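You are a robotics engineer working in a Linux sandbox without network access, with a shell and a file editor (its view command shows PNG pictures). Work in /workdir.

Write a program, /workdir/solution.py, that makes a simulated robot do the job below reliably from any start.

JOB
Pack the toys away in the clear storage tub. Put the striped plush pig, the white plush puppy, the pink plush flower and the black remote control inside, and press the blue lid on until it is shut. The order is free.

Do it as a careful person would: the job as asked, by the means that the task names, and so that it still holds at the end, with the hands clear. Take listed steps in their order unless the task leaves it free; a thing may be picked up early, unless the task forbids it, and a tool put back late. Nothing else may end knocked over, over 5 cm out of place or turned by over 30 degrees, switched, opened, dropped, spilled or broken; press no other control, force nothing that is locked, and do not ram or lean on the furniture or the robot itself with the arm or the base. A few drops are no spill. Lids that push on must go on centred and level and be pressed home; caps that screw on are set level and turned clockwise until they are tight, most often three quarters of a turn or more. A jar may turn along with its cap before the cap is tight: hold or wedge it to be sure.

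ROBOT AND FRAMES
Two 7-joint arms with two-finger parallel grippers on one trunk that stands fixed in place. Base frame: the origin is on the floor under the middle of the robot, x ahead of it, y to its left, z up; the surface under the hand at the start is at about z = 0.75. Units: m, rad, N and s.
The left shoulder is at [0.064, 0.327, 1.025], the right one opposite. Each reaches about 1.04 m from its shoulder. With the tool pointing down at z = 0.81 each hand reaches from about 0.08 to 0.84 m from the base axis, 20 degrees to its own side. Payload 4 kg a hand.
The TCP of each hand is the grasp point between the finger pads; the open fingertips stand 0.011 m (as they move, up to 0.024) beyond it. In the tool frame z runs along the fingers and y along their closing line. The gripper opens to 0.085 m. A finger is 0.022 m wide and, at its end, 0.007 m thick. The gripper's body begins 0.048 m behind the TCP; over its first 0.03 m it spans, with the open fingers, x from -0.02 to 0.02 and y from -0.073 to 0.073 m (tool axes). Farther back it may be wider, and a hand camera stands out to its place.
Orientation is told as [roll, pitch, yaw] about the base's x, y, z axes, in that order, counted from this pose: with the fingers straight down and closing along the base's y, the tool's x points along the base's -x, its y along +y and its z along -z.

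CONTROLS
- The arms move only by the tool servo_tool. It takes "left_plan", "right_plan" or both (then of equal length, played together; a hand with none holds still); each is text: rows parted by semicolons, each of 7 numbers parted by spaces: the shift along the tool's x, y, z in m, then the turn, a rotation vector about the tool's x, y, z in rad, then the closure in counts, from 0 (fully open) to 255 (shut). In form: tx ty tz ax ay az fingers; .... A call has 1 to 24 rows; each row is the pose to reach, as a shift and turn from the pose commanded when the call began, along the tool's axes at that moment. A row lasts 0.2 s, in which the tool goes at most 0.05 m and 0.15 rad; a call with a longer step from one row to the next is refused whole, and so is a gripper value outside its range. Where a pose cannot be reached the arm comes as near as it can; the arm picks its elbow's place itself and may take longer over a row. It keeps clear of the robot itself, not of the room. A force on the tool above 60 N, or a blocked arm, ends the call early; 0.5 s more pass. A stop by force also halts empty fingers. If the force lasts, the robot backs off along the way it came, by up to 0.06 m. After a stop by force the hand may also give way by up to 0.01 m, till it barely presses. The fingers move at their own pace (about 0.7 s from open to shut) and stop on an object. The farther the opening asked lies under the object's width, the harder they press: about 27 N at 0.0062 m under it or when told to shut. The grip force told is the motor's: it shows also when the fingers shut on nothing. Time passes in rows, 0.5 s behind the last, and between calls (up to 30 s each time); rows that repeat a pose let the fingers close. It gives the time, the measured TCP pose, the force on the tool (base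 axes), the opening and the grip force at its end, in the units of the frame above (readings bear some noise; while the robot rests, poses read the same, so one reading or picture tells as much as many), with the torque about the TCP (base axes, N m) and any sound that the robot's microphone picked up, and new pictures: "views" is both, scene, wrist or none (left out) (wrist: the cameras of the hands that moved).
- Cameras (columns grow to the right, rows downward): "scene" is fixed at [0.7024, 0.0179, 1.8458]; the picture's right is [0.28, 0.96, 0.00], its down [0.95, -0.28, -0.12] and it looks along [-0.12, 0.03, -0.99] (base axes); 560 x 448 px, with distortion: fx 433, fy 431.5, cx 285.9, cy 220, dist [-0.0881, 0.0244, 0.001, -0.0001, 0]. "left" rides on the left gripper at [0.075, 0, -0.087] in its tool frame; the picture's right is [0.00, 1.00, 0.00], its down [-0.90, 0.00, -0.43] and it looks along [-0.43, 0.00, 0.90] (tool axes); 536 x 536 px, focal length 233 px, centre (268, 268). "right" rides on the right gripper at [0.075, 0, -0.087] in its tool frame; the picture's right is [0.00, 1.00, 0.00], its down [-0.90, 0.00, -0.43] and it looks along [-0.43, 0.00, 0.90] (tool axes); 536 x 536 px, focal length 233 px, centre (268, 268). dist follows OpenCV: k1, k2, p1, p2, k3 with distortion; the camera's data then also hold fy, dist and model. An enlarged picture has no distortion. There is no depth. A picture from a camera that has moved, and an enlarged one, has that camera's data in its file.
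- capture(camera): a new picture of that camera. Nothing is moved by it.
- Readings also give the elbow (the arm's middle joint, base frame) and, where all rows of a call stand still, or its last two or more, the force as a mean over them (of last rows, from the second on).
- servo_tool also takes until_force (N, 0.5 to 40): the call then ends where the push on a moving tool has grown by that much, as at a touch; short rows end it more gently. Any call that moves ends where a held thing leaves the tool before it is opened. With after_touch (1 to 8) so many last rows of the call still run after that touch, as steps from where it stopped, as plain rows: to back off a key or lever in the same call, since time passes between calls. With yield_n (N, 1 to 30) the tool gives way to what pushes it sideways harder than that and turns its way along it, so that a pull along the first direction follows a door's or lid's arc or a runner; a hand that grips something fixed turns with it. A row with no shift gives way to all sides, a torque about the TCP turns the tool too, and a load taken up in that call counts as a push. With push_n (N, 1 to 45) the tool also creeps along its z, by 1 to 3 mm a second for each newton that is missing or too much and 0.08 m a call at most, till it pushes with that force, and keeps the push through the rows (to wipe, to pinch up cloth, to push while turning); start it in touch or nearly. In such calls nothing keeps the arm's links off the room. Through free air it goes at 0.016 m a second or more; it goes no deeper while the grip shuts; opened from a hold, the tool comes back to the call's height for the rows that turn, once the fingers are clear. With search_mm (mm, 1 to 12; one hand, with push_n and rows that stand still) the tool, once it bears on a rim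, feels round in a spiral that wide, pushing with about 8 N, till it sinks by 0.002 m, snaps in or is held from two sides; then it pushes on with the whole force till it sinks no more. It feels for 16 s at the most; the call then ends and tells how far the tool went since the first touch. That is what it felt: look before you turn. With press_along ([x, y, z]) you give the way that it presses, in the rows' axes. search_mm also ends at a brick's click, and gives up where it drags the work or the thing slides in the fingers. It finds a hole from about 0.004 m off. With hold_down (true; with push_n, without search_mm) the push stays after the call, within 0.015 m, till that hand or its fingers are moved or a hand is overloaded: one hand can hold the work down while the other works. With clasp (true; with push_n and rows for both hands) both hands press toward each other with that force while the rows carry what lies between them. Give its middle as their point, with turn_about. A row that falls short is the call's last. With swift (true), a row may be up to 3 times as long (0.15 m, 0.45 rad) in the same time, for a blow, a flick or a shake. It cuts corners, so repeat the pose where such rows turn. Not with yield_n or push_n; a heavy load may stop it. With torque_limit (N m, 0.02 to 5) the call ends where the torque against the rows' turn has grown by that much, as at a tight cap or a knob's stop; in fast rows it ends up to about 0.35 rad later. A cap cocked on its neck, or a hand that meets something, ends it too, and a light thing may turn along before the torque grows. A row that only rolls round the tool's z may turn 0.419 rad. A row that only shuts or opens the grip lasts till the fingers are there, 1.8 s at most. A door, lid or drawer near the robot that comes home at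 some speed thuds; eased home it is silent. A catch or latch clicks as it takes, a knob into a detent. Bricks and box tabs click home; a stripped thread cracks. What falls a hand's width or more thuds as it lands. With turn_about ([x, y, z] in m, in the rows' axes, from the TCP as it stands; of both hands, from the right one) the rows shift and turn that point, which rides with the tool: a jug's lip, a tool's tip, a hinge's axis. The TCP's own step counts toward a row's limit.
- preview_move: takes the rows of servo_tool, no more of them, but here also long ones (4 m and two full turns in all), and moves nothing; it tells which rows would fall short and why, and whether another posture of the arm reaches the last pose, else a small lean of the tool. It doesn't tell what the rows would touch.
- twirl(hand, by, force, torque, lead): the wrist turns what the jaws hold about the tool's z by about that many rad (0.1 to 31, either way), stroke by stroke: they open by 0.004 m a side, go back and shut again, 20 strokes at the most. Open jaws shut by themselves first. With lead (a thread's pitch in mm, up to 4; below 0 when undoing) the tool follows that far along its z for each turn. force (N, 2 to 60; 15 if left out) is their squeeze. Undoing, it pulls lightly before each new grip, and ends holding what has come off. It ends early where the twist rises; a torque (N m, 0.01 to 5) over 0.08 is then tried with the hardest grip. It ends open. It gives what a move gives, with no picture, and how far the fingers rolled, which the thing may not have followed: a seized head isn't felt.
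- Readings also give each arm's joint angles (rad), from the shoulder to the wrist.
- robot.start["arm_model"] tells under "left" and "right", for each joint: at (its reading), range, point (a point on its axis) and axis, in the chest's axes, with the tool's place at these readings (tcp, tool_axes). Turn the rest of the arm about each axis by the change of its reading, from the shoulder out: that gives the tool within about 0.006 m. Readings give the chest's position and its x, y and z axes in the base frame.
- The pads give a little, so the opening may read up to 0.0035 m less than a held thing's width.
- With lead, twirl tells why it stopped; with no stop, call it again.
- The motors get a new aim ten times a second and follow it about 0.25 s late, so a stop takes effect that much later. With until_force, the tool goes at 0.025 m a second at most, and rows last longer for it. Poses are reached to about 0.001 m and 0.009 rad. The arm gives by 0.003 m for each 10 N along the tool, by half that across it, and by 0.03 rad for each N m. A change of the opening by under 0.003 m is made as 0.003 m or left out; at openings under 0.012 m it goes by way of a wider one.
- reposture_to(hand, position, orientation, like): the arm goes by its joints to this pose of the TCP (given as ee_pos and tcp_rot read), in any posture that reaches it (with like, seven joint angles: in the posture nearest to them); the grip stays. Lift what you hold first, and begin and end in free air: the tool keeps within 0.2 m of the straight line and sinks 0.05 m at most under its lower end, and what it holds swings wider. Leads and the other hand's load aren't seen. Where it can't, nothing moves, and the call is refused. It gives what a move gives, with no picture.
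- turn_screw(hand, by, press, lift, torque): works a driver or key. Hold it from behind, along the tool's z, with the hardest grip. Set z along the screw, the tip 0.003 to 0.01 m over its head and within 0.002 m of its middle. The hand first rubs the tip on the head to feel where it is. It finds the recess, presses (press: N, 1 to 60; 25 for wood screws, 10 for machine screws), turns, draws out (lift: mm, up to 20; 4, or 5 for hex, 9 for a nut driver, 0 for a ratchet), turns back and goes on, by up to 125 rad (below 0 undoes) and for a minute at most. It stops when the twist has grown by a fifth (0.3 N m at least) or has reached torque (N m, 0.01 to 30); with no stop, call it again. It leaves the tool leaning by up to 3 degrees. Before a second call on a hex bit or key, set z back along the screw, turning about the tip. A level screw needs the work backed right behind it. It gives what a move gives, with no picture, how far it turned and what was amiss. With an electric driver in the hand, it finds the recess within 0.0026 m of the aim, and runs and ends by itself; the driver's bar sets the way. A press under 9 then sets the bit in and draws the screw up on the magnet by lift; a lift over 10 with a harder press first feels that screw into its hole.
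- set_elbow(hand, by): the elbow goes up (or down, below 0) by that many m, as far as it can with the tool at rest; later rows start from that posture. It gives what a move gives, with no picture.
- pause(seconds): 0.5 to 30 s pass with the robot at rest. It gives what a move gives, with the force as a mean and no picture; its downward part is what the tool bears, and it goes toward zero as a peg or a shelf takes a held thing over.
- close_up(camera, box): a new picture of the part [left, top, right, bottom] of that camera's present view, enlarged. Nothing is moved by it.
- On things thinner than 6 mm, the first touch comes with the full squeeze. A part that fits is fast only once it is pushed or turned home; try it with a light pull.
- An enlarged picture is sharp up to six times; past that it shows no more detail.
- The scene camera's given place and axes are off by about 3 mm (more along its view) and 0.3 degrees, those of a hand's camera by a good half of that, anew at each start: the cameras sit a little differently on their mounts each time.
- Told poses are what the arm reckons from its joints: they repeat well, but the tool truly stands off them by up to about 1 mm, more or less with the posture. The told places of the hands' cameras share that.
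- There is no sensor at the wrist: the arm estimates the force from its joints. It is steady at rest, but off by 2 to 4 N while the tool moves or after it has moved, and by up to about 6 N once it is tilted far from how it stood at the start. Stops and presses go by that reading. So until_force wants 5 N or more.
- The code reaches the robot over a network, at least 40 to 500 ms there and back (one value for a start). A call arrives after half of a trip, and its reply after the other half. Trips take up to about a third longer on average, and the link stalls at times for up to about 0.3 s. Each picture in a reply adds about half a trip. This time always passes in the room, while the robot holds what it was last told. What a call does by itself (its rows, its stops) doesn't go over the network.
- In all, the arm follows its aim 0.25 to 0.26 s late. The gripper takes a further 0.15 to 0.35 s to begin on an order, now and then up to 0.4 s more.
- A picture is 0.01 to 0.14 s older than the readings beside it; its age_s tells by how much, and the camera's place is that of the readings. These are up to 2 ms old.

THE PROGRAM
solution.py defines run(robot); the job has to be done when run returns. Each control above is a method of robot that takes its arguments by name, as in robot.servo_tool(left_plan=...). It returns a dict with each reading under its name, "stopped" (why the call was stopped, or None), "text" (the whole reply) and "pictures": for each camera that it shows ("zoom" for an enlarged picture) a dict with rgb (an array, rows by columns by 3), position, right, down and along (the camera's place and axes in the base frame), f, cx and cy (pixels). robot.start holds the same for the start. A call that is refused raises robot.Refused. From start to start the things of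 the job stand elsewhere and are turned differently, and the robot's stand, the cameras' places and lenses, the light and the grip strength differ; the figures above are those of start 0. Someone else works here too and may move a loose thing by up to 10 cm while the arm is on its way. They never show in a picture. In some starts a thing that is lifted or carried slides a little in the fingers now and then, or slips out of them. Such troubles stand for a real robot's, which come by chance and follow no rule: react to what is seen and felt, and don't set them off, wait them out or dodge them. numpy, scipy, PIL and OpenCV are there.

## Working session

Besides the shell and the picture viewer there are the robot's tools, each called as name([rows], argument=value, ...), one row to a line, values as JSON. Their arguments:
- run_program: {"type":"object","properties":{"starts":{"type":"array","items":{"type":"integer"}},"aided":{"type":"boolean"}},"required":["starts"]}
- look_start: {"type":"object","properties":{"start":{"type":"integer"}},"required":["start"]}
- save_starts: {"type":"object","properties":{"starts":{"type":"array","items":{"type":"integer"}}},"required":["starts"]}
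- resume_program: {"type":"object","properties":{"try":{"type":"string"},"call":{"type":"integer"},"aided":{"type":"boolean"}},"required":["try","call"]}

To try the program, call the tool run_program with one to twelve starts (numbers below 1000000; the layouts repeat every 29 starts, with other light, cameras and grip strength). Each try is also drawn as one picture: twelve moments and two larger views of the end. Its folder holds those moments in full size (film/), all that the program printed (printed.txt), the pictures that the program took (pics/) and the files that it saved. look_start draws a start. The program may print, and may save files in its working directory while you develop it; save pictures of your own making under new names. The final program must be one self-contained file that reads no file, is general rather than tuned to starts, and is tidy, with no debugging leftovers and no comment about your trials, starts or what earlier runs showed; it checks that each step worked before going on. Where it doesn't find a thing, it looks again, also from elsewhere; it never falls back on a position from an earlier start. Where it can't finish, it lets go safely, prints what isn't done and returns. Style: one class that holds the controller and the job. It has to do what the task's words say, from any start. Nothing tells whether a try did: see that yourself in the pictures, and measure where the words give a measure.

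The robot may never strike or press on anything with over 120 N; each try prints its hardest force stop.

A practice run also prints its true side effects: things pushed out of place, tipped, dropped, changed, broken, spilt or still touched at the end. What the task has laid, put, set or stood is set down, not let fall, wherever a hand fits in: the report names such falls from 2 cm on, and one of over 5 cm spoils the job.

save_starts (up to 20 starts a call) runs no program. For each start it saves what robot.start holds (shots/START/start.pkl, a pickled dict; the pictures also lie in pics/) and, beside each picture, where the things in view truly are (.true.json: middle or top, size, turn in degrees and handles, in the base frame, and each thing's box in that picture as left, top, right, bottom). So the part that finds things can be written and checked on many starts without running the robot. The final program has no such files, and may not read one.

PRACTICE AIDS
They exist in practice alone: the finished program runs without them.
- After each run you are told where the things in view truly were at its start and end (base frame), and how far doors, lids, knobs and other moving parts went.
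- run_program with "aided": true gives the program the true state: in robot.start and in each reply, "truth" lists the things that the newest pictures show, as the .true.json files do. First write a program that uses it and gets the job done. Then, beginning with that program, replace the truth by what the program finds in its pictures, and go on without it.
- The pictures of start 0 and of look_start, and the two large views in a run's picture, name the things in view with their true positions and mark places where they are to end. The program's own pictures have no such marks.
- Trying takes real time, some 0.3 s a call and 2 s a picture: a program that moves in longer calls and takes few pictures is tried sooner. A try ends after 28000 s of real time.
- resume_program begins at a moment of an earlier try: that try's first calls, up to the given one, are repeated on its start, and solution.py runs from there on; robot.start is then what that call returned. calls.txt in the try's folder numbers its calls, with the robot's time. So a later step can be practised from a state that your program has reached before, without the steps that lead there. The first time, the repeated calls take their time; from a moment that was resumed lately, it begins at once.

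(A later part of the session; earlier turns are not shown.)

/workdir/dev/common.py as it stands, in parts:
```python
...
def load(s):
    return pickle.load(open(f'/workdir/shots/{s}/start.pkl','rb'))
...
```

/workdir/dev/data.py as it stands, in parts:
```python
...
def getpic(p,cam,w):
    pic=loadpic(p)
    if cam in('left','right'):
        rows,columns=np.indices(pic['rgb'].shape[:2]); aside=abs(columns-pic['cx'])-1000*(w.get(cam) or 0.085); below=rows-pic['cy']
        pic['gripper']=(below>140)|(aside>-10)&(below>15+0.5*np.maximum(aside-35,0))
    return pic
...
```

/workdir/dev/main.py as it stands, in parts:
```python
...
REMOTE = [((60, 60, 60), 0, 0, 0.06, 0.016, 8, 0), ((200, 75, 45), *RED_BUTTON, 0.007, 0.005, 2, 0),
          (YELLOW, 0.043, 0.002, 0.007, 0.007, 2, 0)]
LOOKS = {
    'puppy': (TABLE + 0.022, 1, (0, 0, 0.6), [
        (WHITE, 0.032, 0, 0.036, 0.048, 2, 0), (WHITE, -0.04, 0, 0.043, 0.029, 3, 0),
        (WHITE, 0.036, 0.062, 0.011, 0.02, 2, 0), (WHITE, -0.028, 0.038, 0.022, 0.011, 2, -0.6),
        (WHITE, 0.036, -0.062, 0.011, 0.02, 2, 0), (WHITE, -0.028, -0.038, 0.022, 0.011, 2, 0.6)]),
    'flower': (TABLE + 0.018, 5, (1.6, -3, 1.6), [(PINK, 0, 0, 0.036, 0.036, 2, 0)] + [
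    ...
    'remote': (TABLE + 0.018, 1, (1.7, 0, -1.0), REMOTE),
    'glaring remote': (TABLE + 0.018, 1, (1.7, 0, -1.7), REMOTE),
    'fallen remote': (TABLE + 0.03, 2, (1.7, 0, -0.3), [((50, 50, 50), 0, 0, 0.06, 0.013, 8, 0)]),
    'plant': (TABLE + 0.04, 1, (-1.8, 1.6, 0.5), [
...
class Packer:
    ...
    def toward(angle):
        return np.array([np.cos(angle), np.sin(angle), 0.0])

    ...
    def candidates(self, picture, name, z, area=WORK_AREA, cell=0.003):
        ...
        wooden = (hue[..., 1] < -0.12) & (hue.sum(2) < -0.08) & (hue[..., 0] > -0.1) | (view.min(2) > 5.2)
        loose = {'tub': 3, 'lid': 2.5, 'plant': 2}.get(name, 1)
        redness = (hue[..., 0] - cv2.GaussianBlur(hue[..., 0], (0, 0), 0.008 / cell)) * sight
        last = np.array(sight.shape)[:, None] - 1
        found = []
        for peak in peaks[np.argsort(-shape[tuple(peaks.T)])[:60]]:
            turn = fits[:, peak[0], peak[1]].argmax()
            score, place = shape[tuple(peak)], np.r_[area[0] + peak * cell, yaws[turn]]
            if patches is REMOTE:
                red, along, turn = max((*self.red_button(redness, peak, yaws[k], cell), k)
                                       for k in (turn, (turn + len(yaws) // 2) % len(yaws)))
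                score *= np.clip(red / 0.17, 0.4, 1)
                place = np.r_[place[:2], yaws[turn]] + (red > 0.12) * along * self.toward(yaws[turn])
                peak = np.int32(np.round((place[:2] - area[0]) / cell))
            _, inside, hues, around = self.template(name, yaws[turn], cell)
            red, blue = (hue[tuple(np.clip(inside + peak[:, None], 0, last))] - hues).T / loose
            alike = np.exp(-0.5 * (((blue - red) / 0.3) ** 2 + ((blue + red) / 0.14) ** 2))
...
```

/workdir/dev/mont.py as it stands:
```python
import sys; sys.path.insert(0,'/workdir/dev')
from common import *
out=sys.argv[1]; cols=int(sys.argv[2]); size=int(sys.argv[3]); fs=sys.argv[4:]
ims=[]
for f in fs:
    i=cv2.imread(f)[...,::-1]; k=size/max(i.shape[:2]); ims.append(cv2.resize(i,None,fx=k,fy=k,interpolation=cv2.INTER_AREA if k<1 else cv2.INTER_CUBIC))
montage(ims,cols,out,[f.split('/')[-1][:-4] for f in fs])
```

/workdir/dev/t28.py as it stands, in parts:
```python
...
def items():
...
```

```bash
cd /workdir && sed -n 760,1100p solution.py
```

```text
        """The heading with which the right hand best lays the lid on the tub."""
        tub = self.places['tub']
        bearing = self.bearing('right', tub)
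        options = []
        for heading in bearing + np.radians(np.arange(-35, 60, 2.5)):
            tcp, axes = self.lid_pose(heading)
            if all(self.within_reach('right', tcp - back * axes[:, 2], axes) for back in (0, 0.08)):
                gap = min(self.clearance(tcp - back * axes[:, 2], axes, 0.03, {'tub'}) for back in (0, 0.04))
                cost = abs(self.wrap(heading - tub[2], np.pi / 2)) + 0.7 * abs(heading - bearing - 0.3)
                options.append((cost + 100 * max(0, 0.02 - gap), heading))
        if not options:
            raise RuntimeError('the tub is out of reach')
        return min(options)[1]

    def over_tips(self, point, axes):
        """The TCP that has the open fingertips at a point."""
        return point + self.tip_drop(axes, 0.085) * UP - self.tip_length(0.085) * self.point(axes[:, 2], 0)

    def push_down(self, hand, force):
        """The options that make a call push straight down with this force."""
        return {'push_n': force, 'press_along': list(-self.pose(hand)[1][2])}

    def touch_lid(self, hand, z, aside, least_lean):
        """Sets both fingertips on the lid's top, expected at height z; tells whether they met it."""
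        place = self.places['lid']
        for lean in np.arange(least_lean, 0.9, 0.05):
            axes = self.downward(self.bearing(hand, place) + aside, lean)
            tcp = self.over_tips(self.point(place, z), axes)
            if self.within_reach(hand, tcp + 0.04 * UP, axes):
                break
        self.opening[hand] = 0.085
        self.move(hand, tcp + 0.04 * UP, axes)
        self.move(hand, tcp + 0.015 * UP, axes, step=0.005, until_force=10)
        return not self.shift(hand, -0.027 * UP, step=0.003, until_force=6)

    def bear(self, hand, force):
        self.servo(hand, [(np.zeros(3), np.zeros(3), 0.085)] * 5, **self.push_down(hand, force))

    def drag_lid(self, way, turn):
        """Slides and turns the lid on the table under both fingertips."""
        if self.touch_lid('right', TABLE + LID_THICKNESS, -turn / 2, -0.15):
            self.bear('right', 12)
            self.shift('right', way, turn * UP, step=0.018, **self.push_down('right', 12))
            self.places['lid'] = self.places['lid'] + [*way[:2], turn]
        self.shift('right', 0.04 * UP)

    def push_lid(self, distance):
        """Pushes the lid along y by its edge: under a finger's weight its skirt catches on the table's trim."""
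        place, ahead = self.places['lid'], np.sign(distance) * np.array([0, 1.0, 0])
        angles = np.array([-0.38, 0.38]) - ahead[1] * np.pi / 2
        one, other = (self.radius(*OUTLINES['lid'], angle - place[2]) * self.toward(angle) for angle in angles)
        outward = np.arctan2(one[0] - other[0], other[1] - one[1])
        axes = self.downward(outward, 0.2)
        tcp = self.over_tips(self.point(place, TABLE + 0.0035) + (one + other) / 2 + 0.01 * self.toward(outward), axes)
        self.opening['right'] = 0.085
        self.move('right', tcp - 0.015 * ahead + 0.035 * UP, axes)
        if self.move('right', tcp - 0.015 * ahead, axes, step=0.005, until_force=10):
            self.move('right', tcp + abs(distance) * ahead, axes, step=0.01)
            self.places['lid'] = place + distance * np.array([0, 1, 0])
        self.shift('right', 0.04 * UP - 0.01 * ahead, step=0.02)

    def first_leg(self, place, way):
        """The whole way for the lid if that clears the plant, else the start of the better way round it."""
        def room(leg):
            parts = np.linspace(0.2, 1, 9)[:, None]
            path = place[:2] + np.vstack([parts * leg, leg + parts * (way - leg)])[:, :2]
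            return min(0.2, norm(path - self.places['plant'][:2], axis=1).min())

        return max((way, way * [0, 1, 0], way * [1, 0, 0]), key=room) if 'plant' in self.places else way

    def bring_lid_to_edge(self, skew):
        """Slides the lid until it stands out over the table's right edge; gives the heading to take it with."""
        for _ in range(8):
            place = self.find('right', 'lid')
            turn = self.wrap(LID_HEADING - skew - place[2], np.pi / 2)
            way = self.point(self.edges + [0.21, 0.16] - place[:2], 0)
            if abs(way[0]) < 0.04 and way[1] > -0.1 and abs(turn) < 0.17:
                reach = self.radius(*OUTLINES['lid'], skew) - LID_BITE
                rest = self.edges[1] + reach * np.sin(LID_HEADING - turn) - 0.025 - place[1]
                if abs(rest) < 0.008:
                    return LID_HEADING - turn
                self.push_lid(rest)
            elif way[1] > 0.033:
                self.push_lid(way[1])
            else:
                self.drag_lid(self.first_leg(place, way), turn)
        raise RuntimeError('the lid could not be slid to the edge')

    def take_lid(self, heading):
        """Takes the lid by its faces at the table's edge; tells whether it is held."""
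        place = self.places['lid']
        ahead, axes = self.toward(heading), self.level(heading)
        back = self.radius(*OUTLINES['lid'], heading - place[2]) + self.tip_length(LID_THICKNESS) - LID_BITE
        tcp = self.point(place, TABLE + LID_THICKNESS / 2) - back * ahead
        self.opening['right'] = 0.04
        self.swing('right', tcp - 0.045 * ahead + 0.19 * UP, axes, LEVEL_POSTURE)
        self.move('right', tcp - 0.045 * ahead, axes)
        seen = self.watch('lid', place, LOOKS['lid'][0])
        if seen is not None and norm(seen[:2] - place[:2]) > 0.02:
            self.places['lid'] = seen
            return False
        self.move('right', tcp, axes, step=0.005, until_force=10)
        self.grip('right', 0)
        if self.holds('right', FIRM_GRIP):
            self.shift('right', 0.03 * UP, step=0.015)
        if self.holds('right', FIRM_GRIP):
            return True
        self.grip('right', 0.04)
        self.shift('right', -0.05 * ahead, step=0.02)
        return False

    def lay_lid(self, heading):
        """Carries the lid to the tub and lays it on the rim, a little short so the lower finger fits."""
        tcp, axes = self.lid_pose(heading, LID_SHORT - LID_BITE)
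        start, halfway = self.pose('right'), self.level((heading + LID_HEADING) / 2)
        wrist = self.point(self.arms['right']['points'][1] + 0.4 * self.toward(0), 0.93)
        way = [(start[0] + [0.05, 0.07, 0.11], start[1]), (wrist + WRIST_LENGTH * halfway[:, 2], halfway),
               (self.point(tcp, 0.96), axes)]
        for goal in way:
            arrived = self.move('right', *goal)
            if not self.holds('right', FIRM_GRIP):
                return False
        if not arrived:
            for goal in (way[1], way[0], start):
                self.move('right', *goal)
            raise RuntimeError('the arm could not bring the lid to the tub')
        want, deeper = self.places['tub'] - LID_SHORT * axes[:, 2], 0.0
        for lift in (0.04, 0.014, 0.014):
            self.move('right', tcp + lift * UP, axes, step=0.015)
            if not self.holds('right', FIRM_GRIP):
                return False
            lid = self.watch('lid', want, tcp[2] + lift - LID_DROOP)
            if lid is not None:
                spin = Rotation.from_rotvec(self.wrap(want[2] - lid[2], np.pi / 2) * UP)
                tcp = self.point(want, tcp[2]) + spin.apply(tcp - self.point(lid, tcp[2]))
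                axes, deeper = spin.as_matrix() @ axes, 0.0
                # A lid that has slid deeper into the fingers is laid as much shorter.
                while self.in_tub(tcp + self.tip_length(LID_THICKNESS) * axes[:, 2], 0.006):
                    tcp, deeper = tcp - 0.001 * axes[:, 2], deeper + 0.001
        self.move('right', tcp, axes, step=0.005)
        for back in (LID_BITE + deeper + 0.015, 0.02, 0.02):
            self.grip('right', 0.03)
            self.shift('right', -back * axes[:, 2], step=0.01)
            self.grip('right', 0)
            if not self.holds('right', FIRM_GRIP):
                return True
        raise RuntimeError('the lid clings to the fingers')

    def slide_lid(self):
        """Pushes the laid lid by its edge until it lies right over the rim."""
        tub, ahead = self.places['tub'], self.pose('right')[1][:, 2]
        heading = np.arctan2(ahead[1], ahead[0])
        self.move('right', *self.lid_pose(heading, 0.008), step=0.004, until_force=10)
        lid = self.watch('lid', tub, RIM + 0.003)
        rest = 0.008 if lid is None else np.clip(self.point(tub - lid, 0) @ ahead, 0, 0.016)
        self.shift('right', rest * ahead, step=0.003, until_force=10)
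        self.shift('right', -0.03 * ahead, step=0.015)

    def work_in(self, way, turn, widest):
        """Turns, slides and circles the lid under a light touch, till it sinks away into its seat."""
        self.shift('left', -0.002 * UP)
        self.shift('left', way, turn * UP, step=0.003)
        if not self.snapped:
            spiral = [widest * np.sin(k * np.pi / 24) * self.toward(k * np.pi / 3) for k in range(1, 25)]
            self.servo('left', [(shift, np.zeros(3), 0.085) for shift in spiral])

    def laid_lid(self):
        """Where the lid lies on the rim, by the scene camera or else the left hand's; None if it isn't there."""
        self.park('left')
        tub, z = self.places['tub'], RIM + 0.002
        found = [self.watch('lid', tub, z)]
        if found[0] is None:
            self.overlook('left', tub)
            _, found = self.examine('left', 'lid', tub, z=z)
        return found[0] if found and self.in_tub(found[0], -0.03) else None

    def press_lid(self):
        """Presses the lid until it has snapped home; False if it isn't on the tub."""
        self.park('right')
        for widest in (0.006, 0.009, 0.012, 0.009, 0.006):
            tub, lid = self.places['tub'], self.laid_lid()
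            if lid is None:
                return False
            self.places['lid'] = lid
            turn = self.wrap(tub[2] - lid[2], np.pi / 2)
            self.overlook('left', lid)
            if self.touch_lid('left', LID_SEATED, -turn / 2, 0.1):
                if not self.snapped:
                    self.work_in(self.point(tub - lid, 0), turn, widest)
                for force in (15, 22, 28):
                    self.bear('left', force)
            self.shift('left', 0.06 * UP)
            if self.snapped:
                return True
        raise RuntimeError('the lid did not snap home')

    def close_tub(self):
        tub = self.find('left', 'tub')
        self.park('left')
        rim = self.watch('tub', tub, RIM)
        self.bias = np.zeros(3) if rim is None else self.point(tub - rim, 0)
        self.find_edges()
        for _ in range(5):
            if self.take_lid(self.bring_lid_to_edge(self.plan_lid() - self.places['tub'][2])):
                rim = self.watch('tub', self.places['tub'], RIM)
                self.places['tub'] = self.places['tub'] if rim is None else rim
                if self.lay_lid(self.plan_lid()):
                    self.slide_lid()
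                if self.press_lid():
                    return
        raise RuntimeError('the lid could not be laid on the tub')

    # The job

    def let_go(self):
        """Sets down whatever a hand still holds and takes both hands away."""
        if self.holds('left'):
            self.hover(*self.last_grasp)
        for hand in PARKED:
            if self.holds(hand):
                self.shift(hand, (TABLE - self.pose(hand)[0][2]) * UP, step=0.005, until_force=8)
                self.grip(hand, 0.06)
                self.shift(hand, -0.05 * self.pose(hand)[1][:, 2])
            self.park(hand)

    def run(self):
        try:
            self.pack_toys()
            self.close_tub()
        except (RuntimeError, self.robot.Refused) as trouble:
            print('Stopped:', trouble)
        self.let_go()
        undone = [f'the {name} is not in the tub' for name in GRASPS if name not in self.packed]
        undone += [] if self.snapped else ['the lid is not shut']
        print('Not done: ' + ', '.join(undone) if undone else 'The toys are in the tub and the lid is shut.')


def run(robot):
    Packer(robot).run()
```

```bash
cd /workdir && cat dev/t26.py && cat dev/t28.py && cat dev/t29.py && ls runs/076_start102/pics | head -60 && python3 dev/mont.py /tmp/car.png 3 536 runs/068_start73/pics/021_left.png runs/076_start102/pics/009_left.png runs/076_start102/pics/011_left.png runs/076_start102/pics/023_left.png runs/076_start102/pics/030_left.png runs/076_start102/pics/033_left.png
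```

```text
from data import *
import main, inspect, pickle, textwrap
from main import *
src=textwrap.dedent(inspect.getsource(Packer.candidates)).replace("found.append((score * likeness * on_wood, place))","found.append((score * likeness * on_wood, place, dict(shape=float(shape0),score=float(score),red=float(red0) if name=='remote' else 0,like=float(likeness),wood=float(on_wood))))").replace("score *= np.clip(red / 0.17","red0=red; score *= np.clip(red / 0.17")
src=src.replace("if name == 'remote':","shape0=score\n        if name == 'remote':")
ns=dict(vars(main)); exec(src,ns); Packer.cands=ns['candidates']
class R: start=pickle.load(open('/workdir/shots/0/start.pkl','rb'))
P=Packer(R)
if __name__=='__main__':
  c=np.array([0.208,-0.013])
  for n in ('005_scene','010_left','013_left','105_left','110_left','021_left'):
    cam=n.split('_')[1]; pic=getpic('runs/068_start73/pics/%s.png'%n,cam,{})
    cc=c if n!='021_left' else np.array([0.76,0.47])
    a=() if cam=='scene' else ((cc-0.22,cc+0.22),0.002)
    for s,q,d in P.cands(pic,'remote',LOOKS['remote'][0],*a)[:2]: print(n,'%.2f'%s,q.round(3),{k:round(v,2) for k,v in d.items()})
import os; os.environ['OMP_NUM_THREADS']=os.environ['OPENBLAS_NUM_THREADS']='1'
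from t26 import *
import multiprocessing as mp
cv2.setNumThreads(1)
def items():
    out=[]
    for p,cam,T,w in runpics('runs/0[3-9][0-9]_start*/'):
        if 'remote' not in T or cam not in('scene','left'): continue
        t=T['remote']; c=np.array(t['centre'])
        if c[2]>0.77 or t.get('tilt'): continue
        if 'tub' in T and norm(c[:2]-T['tub']['centre'][:2])<0.11: continue
        pos=json.load(open(p[:-4]+'.json'))['position']
        if cam=='left' and norm(c[:2]-pos[:2])>0.15: continue
        kind='scene' if cam=='scene' else 'hover' if pos[2]>0.97 else 'near'
        out.append((p,cam,kind,np.r_[c[:2],np.radians(t['yaw'])],w))
    seen=set(); o=[]
    for it in out:
        k=(it[0].split('/')[1].split('_')[1],it[2])
        if k not in seen: seen.add(k); o.append(it)
    tr={71:(0.269,0.042,82),72:(0.414,0.236,113),73:(0.208,-0.013,72),74:(0.505,0.324,5),75:(0.322,-0.014,114),76:(0.263,0.26,-82),77:(0.364,-0.024,-148),87:(0.563,0.327,-70),88:(0.48,0.247,73),89:(0.396,0.365,-2),90:(0.352,-0.008,-169),91:(0.353,0.207,-168)}
    for s,(x,y,a) in tr.items():
        f='runs/068_start%d/pics/'%s; c=np.array([x,y,np.radians(a)])
        o.append((sorted(glob.glob(f+'*_scene.png'))[1],'scene','scene',c,{}))
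        L=sorted(glob.glob(f+'*_left.png'))
        o.append((L[1],'left','hover',c,{}))
        o.append((L[2],'left','near' if s!=73 else 'hover',c,{'left':0.065 if s!=73 else 0.085}))
    return o
MIX={'A':(1.7,0,-0.3),'B':(1.7,0,-1.7),'C':(1.7,0,-1.0),'D':(2.5,0,-2.5)}
def ev(it):
    p,cam,kind,c,w=it; pic=getpic(p,cam,w); r={}
    for m,mix in MIX.items():
        P.templates=TM.setdefault(m,{}); L=LOOKS['remote']; LOOKS['remote']=(L[0],L[1],mix,L[3])
        a=() if cam=='scene' else ((c[:2]-0.22,c[:2]+0.22),0.002)
        r[m]=P.cands(pic,'remote',L[0],*a)[:6]
    return p,kind,c,r
TM={}
if __name__=='__main__':
    I=items(); print(len(I))
    with mp.Pool(os.cpu_count()) as pool: R_=pool.map(ev,I,4)
    pickle.dump(R_,open('/tmp/rem.pkl','wb'))
from t26 import *
R_=pickle.load(open('/tmp/rem.pkl','rb'))
for kind in ('scene','hover','near'):
    S=[r for r in R_ if r[1]==kind]; print(kind,len(S))
    for m in [dict(C=1),dict(C=1,B=0.8),dict(C=1,B=0.9),dict(A=1,B=0.9),dict(A=1,B=1)]:
        T=[];F=[];E=[];Y=[];bad=[]
        for p,_,c,r in S:
            f=sorted([(w*x[0],x[1]) for k,w in m.items() for x in r[k]],key=lambda x:-x[0])
            g=[x for x in f if norm(x[1][:2]-c[:2])<0.04]; b=[x for x in f if norm(x[1][:2]-c[:2])>=0.04]
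            T.append(g[0][0] if g else 0); F.append(b[0][0] if b else 0)
            if g:
                d=g[0][1][:2]-c[:2]; u=P.toward(c[2])[:2]; E.append((abs(d@u)*1e3,abs(d[0]*u[1]-d[1]*u[0])*1e3)); Y.append(abs(np.degrees(P.wrap(g[0][1][2]-c[2]))))
            if T[-1]<0.25 or F[-1]>0.18: bad.append('%s:%.2f/%.2f%s'%(p.split('/')[1].split('start')[1],T[-1],F[-1],b[0][1][:2].round(2) if F[-1]>0.18 else ''))
        E=np.array(E)
        print(' ',m,'true',np.percentile(T,[0,5,20,50]).round(2),'false',np.percentile(F,[50,95,100]).round(2),'along',np.percentile(E[:,0],[50,95,100]).round(),'across',np.percentile(E[:,1],[50,95,100]).round(),'yaw',np.percentile(Y,[50,95,100]).round(),' '.join(bad[:10]))
pic=getpic('runs/068_start73/pics/021_left.png','left',{}); c=np.array([0.87,0.5])
for mix in ((1.7,0,-0.3),(1.7,0,-1),(1.7,0,-1.7)):
    P.templates={}; L=LOOKS['remote']; LOOKS['remote']=(L[0],L[1],mix,L[3])
    print('car',mix,[round(x[0],2) for x in P.cands(pic,'remote',L[0],(c-0.22,c+0.22),0.002)[:3]])
bad=[r[0] for r in R_ if r[1]=='near' and r[0].split('/')[1].split('start')[1] in('8','16')]; print(bad)
os.system('python3 dev/mont.py /tmp/m.png 2 536 '+' '.join(bad))
000_left.json
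000_left.png
000_right.json
000_right.png
000_scene.json
000_scene.png
005_scene.json
005_scene.png
009_left.json
009_left.png
011_left.json
011_left.png
016_scene.json
016_scene.png
019_left.json
019_left.png
023_left.json
023_left.png
025_left.json
025_left.png
030_left.json
030_left.png
033_left.json
033_left.png
037_right.json
037_right.png
042_left.json
042_left.png
045_left.json
045_left.png
050_left.json
050_left.png
055_left.json
055_left.png
060_left.json
060_left.png
062_left.json
062_left.png
069_left.json
069_left.png
072_left.json
072_left.png
076_scene.json
076_scene.png
078_left.json
078_left.png
079_left.json
079_left.png
083_scene.json
083_scene.png
086_left.json
086_left.png
088_left.json
088_left.png
095_left.json
095_left.png
099_left.json
099_left.png
108_left.json
108_left.png
```

View /tmp/car.png

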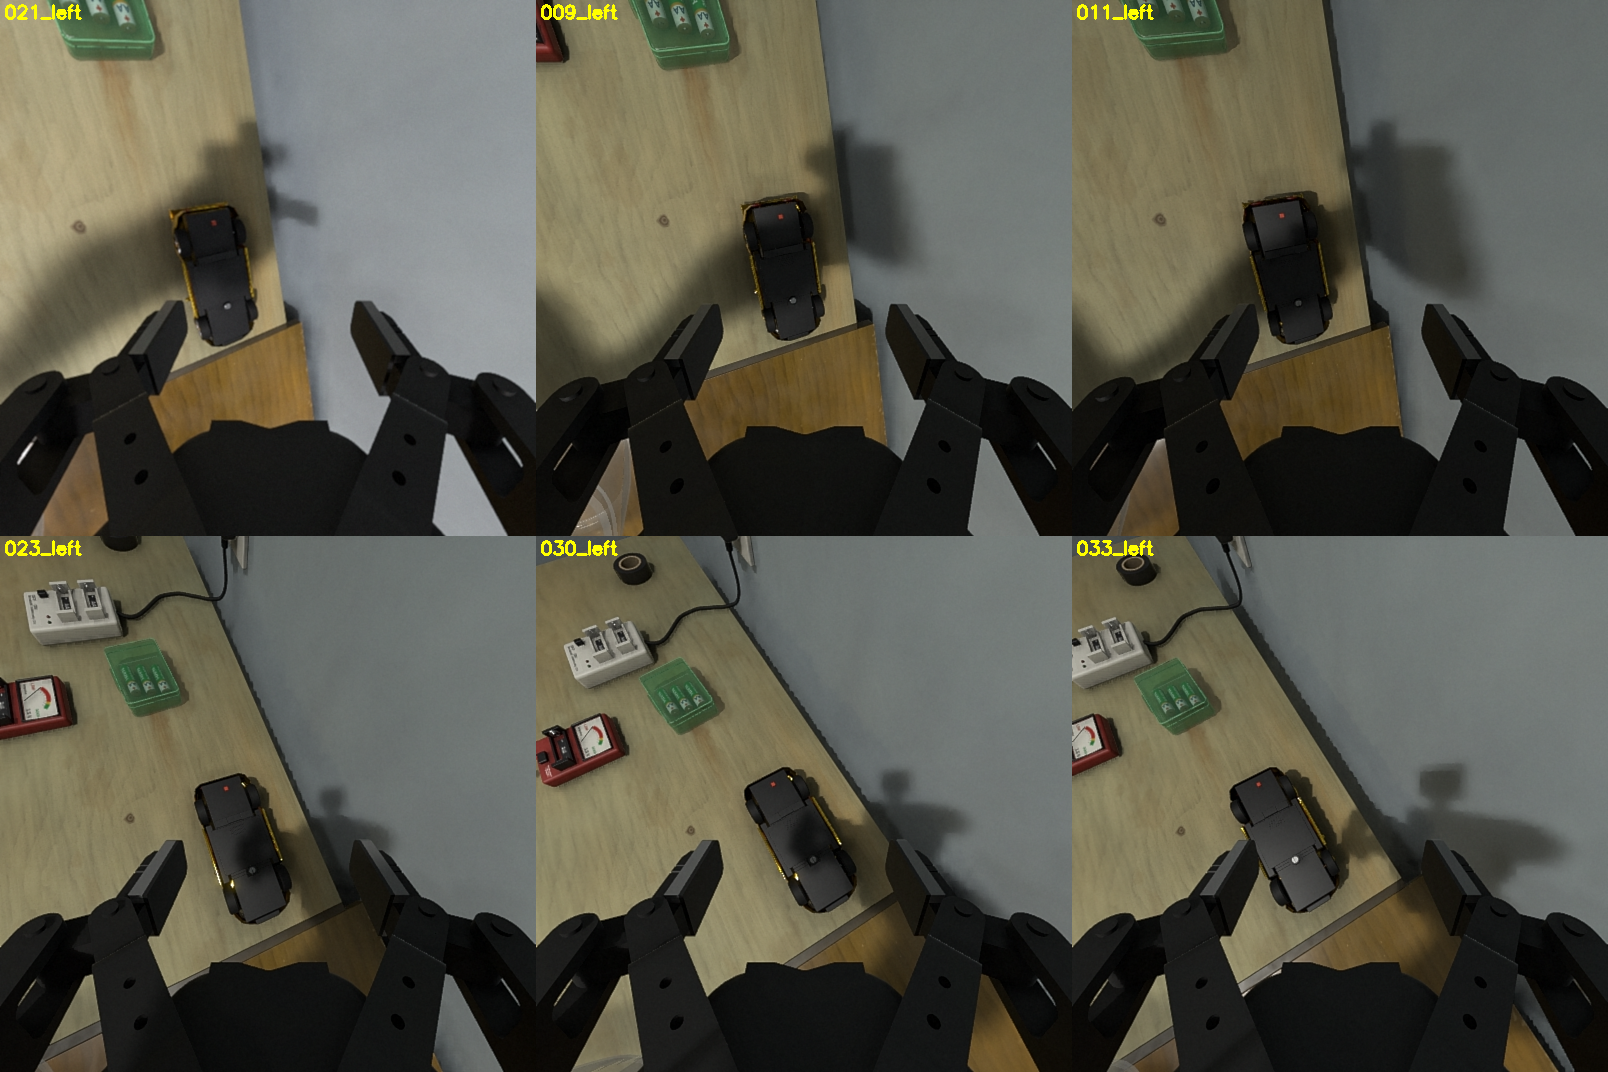

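```bash
cd /workdir && cat dev/data.py && cat > dev/t32.py <<'EOF'
import os; os.environ['OMP_NUM_THREADS']=os.environ['OPENBLAS_NUM_THREADS']='1'
from data import *
import main, inspect, pickle, textwrap
from main import *
import multiprocessing as mp
cv2.setNumThreads(1)
src=textwrap.dedent(inspect.getsource(Packer.candidates))
src=src.replace("found.append((score * likeness * on_wood, place))",
 "W=wooden[tuple(np.clip(around + peak[:, None], 0, last))]; L=self.toward(place[2]+np.pi/2)[:2] @ around*cell; found.append((score * likeness * on_wood, place, dict(shape=float(shape0),red=float(red0),like=float(likeness),wood=float(W.mean()),l=float(W[L>0.016].mean()),r=float(W[L<-0.016].mean()))))")
src=src.replace("score *= np.clip(red / 0.17","red0=red; score *= np.clip(red / 0.17").replace("if patches is REMOTE:","shape0=score; red0=0\n        if patches is REMOTE:")
ns=dict(vars(main)); exec(src,ns); Packer.cands=ns['candidates']
class R: start=pickle.load(open('/workdir/shots/0/start.pkl','rb'))
P=Packer(R)
if __name__=='__main__':
  for n in ['068_start73/pics/021']+['076_start102/pics/'+k for k in ('009','011','023','025','030','033')]:
    pic=getpic('runs/%s_left.png'%n,'left',{}); cc=np.array([0.87,0.5])
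    for look in ('remote','glaring remote','fallen remote'):
      for s,q,d in P.cands(pic,look,LOOKS[look][0],(cc-0.22,cc+0.22),0.002)[:2]: print(n[-3:],look[:4],'%.2f'%s,q.round(3),{k:round(v,2) for k,v in d.items()})
EOF
python3 dev/t32.py
```

```text
import sys,glob,json,os; sys.path.insert(0,'/workdir/dev')
from common import *
N={'plush puppy':'puppy','plush flower':'flower','striped plush pig':'pig','remote control':'remote','storage tub':'tub','tub lid':'lid','artificial plant':'plant'}
def runpics(pattern='runs/0[3-9][0-9]_start*/'):
    """yields (path, camera, truth dict, width)"""
    for f in sorted(glob.glob(pattern)):
        if f<'runs/035' or not os.path.exists(f+'truthlog.json'): continue
        log=json.load(open(f+'truthlog.json')); pics=[p for p in sorted(glob.glob(f+'pics/*.png')) if '/000_' not in p]
        if len(pics)!=len(log): continue
        for p,e in zip(pics,log):
            T={N[t['name']]:t for t in e['truth'] or [] if t['name'] in N and 'centre' in t}
            yield p,p.split('_')[-1][:-4],T,e['w']
def getpic(p,cam,w):
    pic=loadpic(p)
    if cam in('left','right'):
        rows,columns=np.indices(pic['rgb'].shape[:2]); aside=abs(columns-pic['cx'])-1000*(w.get(cam) or 0.085); below=rows-pic['cy']
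        pic['gripper']=(below>140)|(aside>-10)&(below>15+0.5*np.maximum(aside-35,0))
    return pic
def crop(pic,place,z,h=0.09,v=0.05,res=0.001):
    from main import Packer
    a,b=np.meshgrid(np.arange(-h,h,res),np.arange(v,-v,-res)); q=(a+1j*b)*np.exp(1j*place[2])+place[0]+1j*place[1]
    uv=Packer.project(pic,np.dstack([q.real,q.imag,np.full(a.shape,z)])).astype(np.float32)
    return cv2.remap(pic['rgb'],uv[...,0],uv[...,1],cv2.INTER_CUBIC)
021 remo 0.21 [0.877 0.526 4.538] {'shape': 0.31, 'red': 0.38, 'like': 0.8, 'wood': 0.54, 'l': 0.91, 'r': 0.2}
021 remo 0.19 [0.877 0.528 4.538] {'shape': 0.28, 'red': 0.3, 'like': 0.78, 'wood': 0.55, 'l': 0.92, 'r': 0.22}
021 glar 0.15 [0.879 0.528 4.538] {'shape': 0.23, 'red': 0.28, 'like': 0.77, 'wood': 0.56, 'l': 0.94, 'r': 0.22}
021 glar 0.15 [0.846 0.555 3.491] {'shape': 0.21, 'red': 0.17, 'like': 0.72, 'wood': 0.76, 'l': 0.44, 'r': 0.97}
021 fall 0.30 [0.946 0.458 1.571] {'shape': 0.41, 'red': 0.0, 'like': 0.92, 'wood': 0.5, 'l': 1.0, 'r': 0.0}
021 fall 0.29 [0.874 0.522 1.466] {'shape': 0.38, 'red': 0.0, 'like': 0.94, 'wood': 0.53, 'l': 0.13, 'r': 0.95}
009 remo 0.17 [0.872 0.526 4.538] {'shape': 0.28, 'red': 0.41, 'like': 0.75, 'wood': 0.52, 'l': 0.89, 'r': 0.18}
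009 remo 0.17 [0.835 0.534 3.491] {'shape': 0.28, 'red': 0.25, 'like': 0.65, 'wood': 0.64, 'l': 0.51, 'r': 0.62}
009 glar 0.15 [0.853 0.525 4.014] {'shape': 0.22, 'red': 0.4, 'like': 0.76, 'wood': 0.57, 'l': 0.32, 'r': 0.63}
009 glar 0.13 [0.845 0.56  2.967] {'shape': 0.21, 'red': 0.15, 'like': 0.67, 'wood': 0.81, 'l': 0.57, 'r': 0.96}
009 fall 0.25 [0.942 0.586 1.571] {'shape': 0.46, 'red': 0.0, 'like': 0.72, 'wood': 0.46, 'l': 1.0, 'r': 0.0}
009 fall 0.23 [0.874 0.524 1.466] {'shape': 0.32, 'red': 0.0, 'like': 0.83, 'wood': 0.54, 'l': 0.13, 'r': 0.97}
011 remo 0.20 [0.871 0.526 4.538] {'shape': 0.31, 'red': 0.36, 'like': 0.79, 'wood': 0.51, 'l': 0.9, 'r': 0.14}
011 remo 0.16 [0.832 0.536 4.712] {'shape': 0.24, 'red': 0.19, 'like': 0.77, 'wood': 0.58, 'l': 0.17, 'r': 1.0}
011 glar 0.15 [0.832 0.535 4.712] {'shape': 0.22, 'red': 0.19, 'like': 0.77, 'wood': 0.58, 'l': 0.17, 'r': 1.0}
011 glar 0.14 [0.852 0.525 4.189] {'shape': 0.22, 'red': 0.38, 'like': 0.85, 'wood': 0.48, 'l': 0.32, 'r': 0.51}
011 fall 0.28 [0.976 0.332 1.571] {'shape': 0.44, 'red': 0.0, 'like': 0.87, 'wood': 0.43, 'l': 0.99, 'r': 0.0}
011 fall 0.27 [0.874 0.524 1.361] {'shape': 0.41, 'red': 0.0, 'like': 0.81, 'wood': 0.51, 'l': 0.1, 'r': 0.92}
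023 remo 0.22 [0.873 0.538 4.538] {'shape': 0.35, 'red': 0.44, 'like': 0.72, 'wood': 0.55, 'l': 0.94, 'r': 0.18}
023 remo 0.17 [0.868 0.46  1.571] {'shape': 0.28, 'red': 0.15, 'like': 0.8, 'wood': 0.56, 'l': 0.15, 'r': 0.99}
023 glar 0.14 [0.861 0.533 4.189] {'shape': 0.22, 'red': 0.26, 'like': 0.78, 'wood': 0.49, 'l': 0.51, 'r': 0.37}
023 glar 0.13 [0.841 0.472 5.061] {'shape': 0.21, 'red': 0.15, 'like': 0.84, 'wood': 0.54, 'l': 0.15, 'r': 0.79}
023 fall 0.30 [0.87  0.512 1.152] {'shape': 0.48, 'red': 0.0, 'like': 0.83, 'wood': 0.46, 'l': 0.18, 'r': 0.68}
023 fall 0.26 [0.87  0.47  1.571] {'shape': 0.34, 'red': 0.0, 'like': 0.9, 'wood': 0.54, 'l': 0.09, 'r': 1.0}
025 remo 0.18 [0.866 0.544 4.712] {'shape': 0.27, 'red': 0.4, 'like': 0.79, 'wood': 0.57, 'l': 1.0, 'r': 0.18}
025 remo 0.16 [0.877 0.547 4.887] {'shape': 0.31, 'red': 0.38, 'like': 0.55, 'wood': 0.63, 'l': 1.0, 'r': 0.16}
025 glar 0.16 [0.859 0.539 1.745] {'shape': 0.25, 'red': 0.16, 'like': 0.86, 'wood': 0.51, 'l': 0.11, 'r': 0.85}
025 glar 0.13 [0.843 0.558 3.142] {'shape': 0.18, 'red': 0.25, 'like': 0.75, 'wood': 0.65, 'l': 0.54, 'r': 0.61}
025 fall 0.37 [0.954 0.446 1.571] {'shape': 0.61, 'red': 0.0, 'like': 0.73, 'wood': 0.53, 'l': 1.0, 'r': 0.02}
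025 fall 0.26 [0.952 0.504 1.571] {'shape': 0.49, 'red': 0.0, 'like': 0.7, 'wood': 0.46, 'l': 1.0, 'r': 0.0}
030 remo 0.21 [0.867 0.536 4.363] {'shape': 0.37, 'red': 0.36, 'like': 0.78, 'wood': 0.42, 'l': 0.64, 'r': 0.17}
030 remo 0.15 [0.881 0.547 4.887] {'shape': 0.3, 'red': 0.41, 'like': 0.55, 'wood': 0.63, 'l': 1.0, 'r': 0.16}
030 glar 0.13 [0.846 0.56  3.142] {'shape': 0.21, 'red': 0.15, 'like': 0.75, 'wood': 0.67, 'l': 0.54, 'r': 0.64}
030 glar 0.11 [0.845 0.447 4.887] {'shape': 0.19, 'red': 0.13, 'like': 0.85, 'wood': 0.58, 'l': 0.3, 'r': 0.87}
030 fall 0.29 [0.864 0.516 1.047] {'shape': 0.44, 'red': 0.0, 'like': 0.88, 'wood': 0.44, 'l': 0.21, 'r': 0.54}
030 fall 0.22 [0.868 0.478 1.885] {'shape': 0.35, 'red': 0.0, 'like': 0.88, 'wood': 0.42, 'l': 0.09, 'r': 0.7}
033 remo 0.21 [0.866 0.546 4.712] {'shape': 0.3, 'red': 0.43, 'like': 0.78, 'wood': 0.57, 'l': 1.0, 'r': 0.17}
033 remo 0.15 [0.877 0.551 4.887] {'shape': 0.3, 'red': 0.41, 'like': 0.54, 'wood': 0.63, 'l': 1.0, 'r': 0.17}
033 glar 0.18 [0.858 0.538 1.745] {'shape': 0.25, 'red': 0.18, 'like': 0.88, 'wood': 0.49, 'l': 0.08, 'r': 0.82}
033 glar 0.13 [0.854 0.446 0.   ] {'shape': 0.18, 'red': 0.16, 'like': 0.75, 'wood': 0.71, 'l': 0.54, 'r': 0.74}
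033 fall 0.30 [0.954 0.454 1.571] {'shape': 0.51, 'red': 0.0, 'like': 0.69, 'wood': 0.55, 'l': 1.0, 'r': 0.11}
033 fall 0.28 [0.952 0.592 1.571] {'shape': 0.56, 'red': 0.0, 'like': 0.65, 'wood': 0.47, 'l': 1.0, 'r': 0.0}
```

View /workdir/runs/076_start102/pics/005_scene.png

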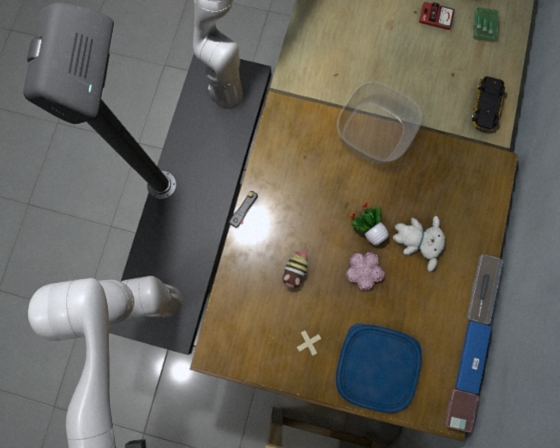

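```bash
cd /workdir && cat > dev/t33.py <<'EOF'
from t32 import *
import t28
def ev(it):
    p,cam,kind,c,w=it; pic=getpic(p,cam,w); r={}
    for look in ('remote','glaring remote'):
        a=() if cam=='scene' else ((c[:2]-0.22,c[:2]+0.22),0.002)
        r[look]=P.cands(pic,look,LOOKS[look][0],*a)[:25]
    return p,kind,c,r
if __name__=='__main__':
    Packer.cands=ns['candidates']
    I=t28.items()
    c=np.array([0.208,-0.013,np.radians(72)])
    I+=[('runs/076_start102/pics/005_scene.png','scene','scene',c,{}),('runs/076_start102/pics/055_left.png','left','hover',c,{}),('runs/076_start102/pics/060_left.png','left','hover',c,{}),('runs/076_start102/pics/062_left.png','left','near',c,{'left':0.065})]
    print(len(I))
    with mp.Pool(os.cpu_count()) as pool: R_=pool.map(ev,I,4)
    pickle.dump(R_,open('/tmp/rem2.pkl','wb'))
EOF
python3 dev/t33.py && cat > dev/t34.py <<'EOF'
from t32 import *
R_=pickle.load(open('/tmp/rem2.pkl','rb'))
F_={'now':lambda d:min(1,.3+d['wood']),
 'geo':lambda d:np.sqrt(min(1,.3+d['l'])*min(1,.3+d['r'])),
 'min':lambda d:min(1,.3+min(d['l'],d['r'])),
 'min4':lambda d:min(1,.4+min(d['l'],d['r'])),
 'both':lambda d:min(1,.3+d['wood'])*min(1,.5+min(d['l'],d['r'])),
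 'both3':lambda d:min(1,.3+d['wood'])*min(1,.3+1.5*min(d['l'],d['r']))}
for kind in ('scene','hover','near'):
    S=[r for r in R_ if r[1]==kind]; print(kind,len(S))
    for m,fn in F_.items():
        T=[];F=[];bad=[]
        for p,_,c,r in S:
            f=sorted([(w*x[0]/F_['now'](x[2])*fn(x[2]),x[1],x[2]) for k,w in {'remote':1,'glaring remote':.8}.items() for x in r[k]],key=lambda x:-x[0])
            g=[x for x in f if norm(x[1][:2]-c[:2])<0.04]; b=[x for x in f if norm(x[1][:2]-c[:2])>=0.04]
            T.append(g[0][0] if g else 0); F.append(b[0][0] if b else 0)
            if T[-1]<0.27 or F[-1]>0.18: bad.append('%s:%.2f/%.2f'%(p.split('/')[1].split('start')[1],T[-1],F[-1])+('(%.1f,%.1f)'%(g[0][2]['l'],g[0][2]['r']) if g and m=='now' else ''))
        print(' ',m,'true',np.percentile(T,[0,5,20,50]).round(2),'false',np.percentile(F,[50,95,100]).round(2),' '.join(bad[:12]))
EOF
python3 dev/t34.py
```

```text
191
scene 64
  now true [0.09 0.21 0.31 0.39] false [0.11 0.18 0.2 ] 30:0.37/0.19(1.0,1.0) 44:0.24/0.13(0.5,1.0) 62:0.35/0.18(0.3,0.8) 67:0.39/0.20(1.0,1.0) 69:0.21/0.09(0.0,0.7) 70:0.39/0.19(1.0,1.0) 73:0.20/0.10(0.3,0.4) 72:0.23/0.10(1.0,1.0) 73:0.21/0.10(0.3,0.4) 102:0.09/0.16(0.2,0.9)
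  geo true [0.08 0.2  0.28 0.38] false [0.1  0.18 0.19] 9:0.22/0.09 11:0.27/0.16 15:0.25/0.16 18:0.23/0.09 40:0.25/0.09 44:0.21/0.13 67:0.39/0.19 69:0.20/0.08 70:0.39/0.18 73:0.17/0.10 72:0.23/0.09 73:0.18/0.10
  min true [0.06 0.16 0.23 0.37] false [0.1  0.17 0.19] 1:0.26/0.18 6:0.19/0.09 8:0.20/0.11 9:0.14/0.09 11:0.25/0.16 14:0.19/0.09 15:0.22/0.11 18:0.19/0.08 40:0.17/0.09 44:0.18/0.11 62:0.24/0.11 67:0.39/0.19
  min4 true [0.07 0.19 0.27 0.39] false [0.1  0.18 0.21] 6:0.24/0.09 8:0.24/0.13 9:0.17/0.09 14:0.23/0.10 15:0.25/0.13 18:0.22/0.09 30:0.37/0.19 40:0.21/0.09 44:0.21/0.11 67:0.39/0.21 69:0.15/0.09 70:0.39/0.20
  both true [0.07 0.17 0.27 0.39] false [0.1  0.18 0.2 ] 6:0.20/0.09 8:0.26/0.13 9:0.18/0.09 14:0.24/0.09 18:0.25/0.10 30:0.37/0.19 40:0.18/0.09 44:0.23/0.11 67:0.39/0.20 69:0.13/0.09 70:0.39/0.19 73:0.16/0.10
  both3 true [0.06 0.15 0.26 0.39] false [0.1  0.18 0.2 ] 3:0.26/0.08 6:0.16/0.09 8:0.22/0.13 9:0.13/0.09 14:0.19/0.09 18:0.25/0.11 30:0.37/0.19 40:0.15/0.09 44:0.24/0.11 62:0.25/0.11 67:0.39/0.20 69:0.13/0.09
hover 66
  now true [0.28 0.32 0.4  0.47] false [0.08 0.16 0.21] 77:0.48/0.21(1.0,0.7)
  geo true [0.23 0.28 0.39 0.45] false [0.07 0.14 0.19] 73:0.24/0.05 73:0.24/0.06 73:0.23/0.05 77:0.48/0.19
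  min true [0.19 0.26 0.39 0.45] false [0.07 0.14 0.17] 15:0.26/0.06 44:0.26/0.06 73:0.19/0.04 73:0.21/0.05 73:0.20/0.04
  min4 true [0.22 0.29 0.39 0.46] false [0.07 0.16 0.19] 73:0.22/0.04 73:0.24/0.05 73:0.23/0.04 77:0.48/0.19
  both true [0.25 0.31 0.4  0.47] false [0.07 0.15 0.21] 73:0.25/0.04 73:0.27/0.05 73:0.26/0.04 77:0.48/0.21
  both3 true [0.24 0.31 0.4  0.47] false [0.07 0.15 0.21] 73:0.24/0.04 73:0.26/0.04 77:0.48/0.21
near 61
  now true [0.1  0.3  0.34 0.39] false [0.07 0.13 0.17] 8:0.10/0.05(0.9,1.0) 16:0.12/0.05(0.9,1.0)
  geo true [0.1  0.28 0.34 0.39] false [0.07 0.12 0.16] 8:0.10/0.05 16:0.12/0.04
  min true [0.1  0.25 0.33 0.39] false [0.07 0.11 0.15] 8:0.10/0.05 15:0.26/0.03 16:0.12/0.04 44:0.25/0.05 73:0.25/0.04 102:0.26/0.04
  min4 true [0.1  0.28 0.34 0.39] false [0.07 0.12 0.16] 8:0.10/0.05 16:0.12/0.05
  both true [0.1  0.3  0.34 0.39] false [0.07 0.11 0.16] 8:0.10/0.05 16:0.12/0.04
  both3 true [0.1  0.3  0.34 0.39] false [0.07 0.11 0.16] 8:0.10/0.05 16:0.12/0.04
```

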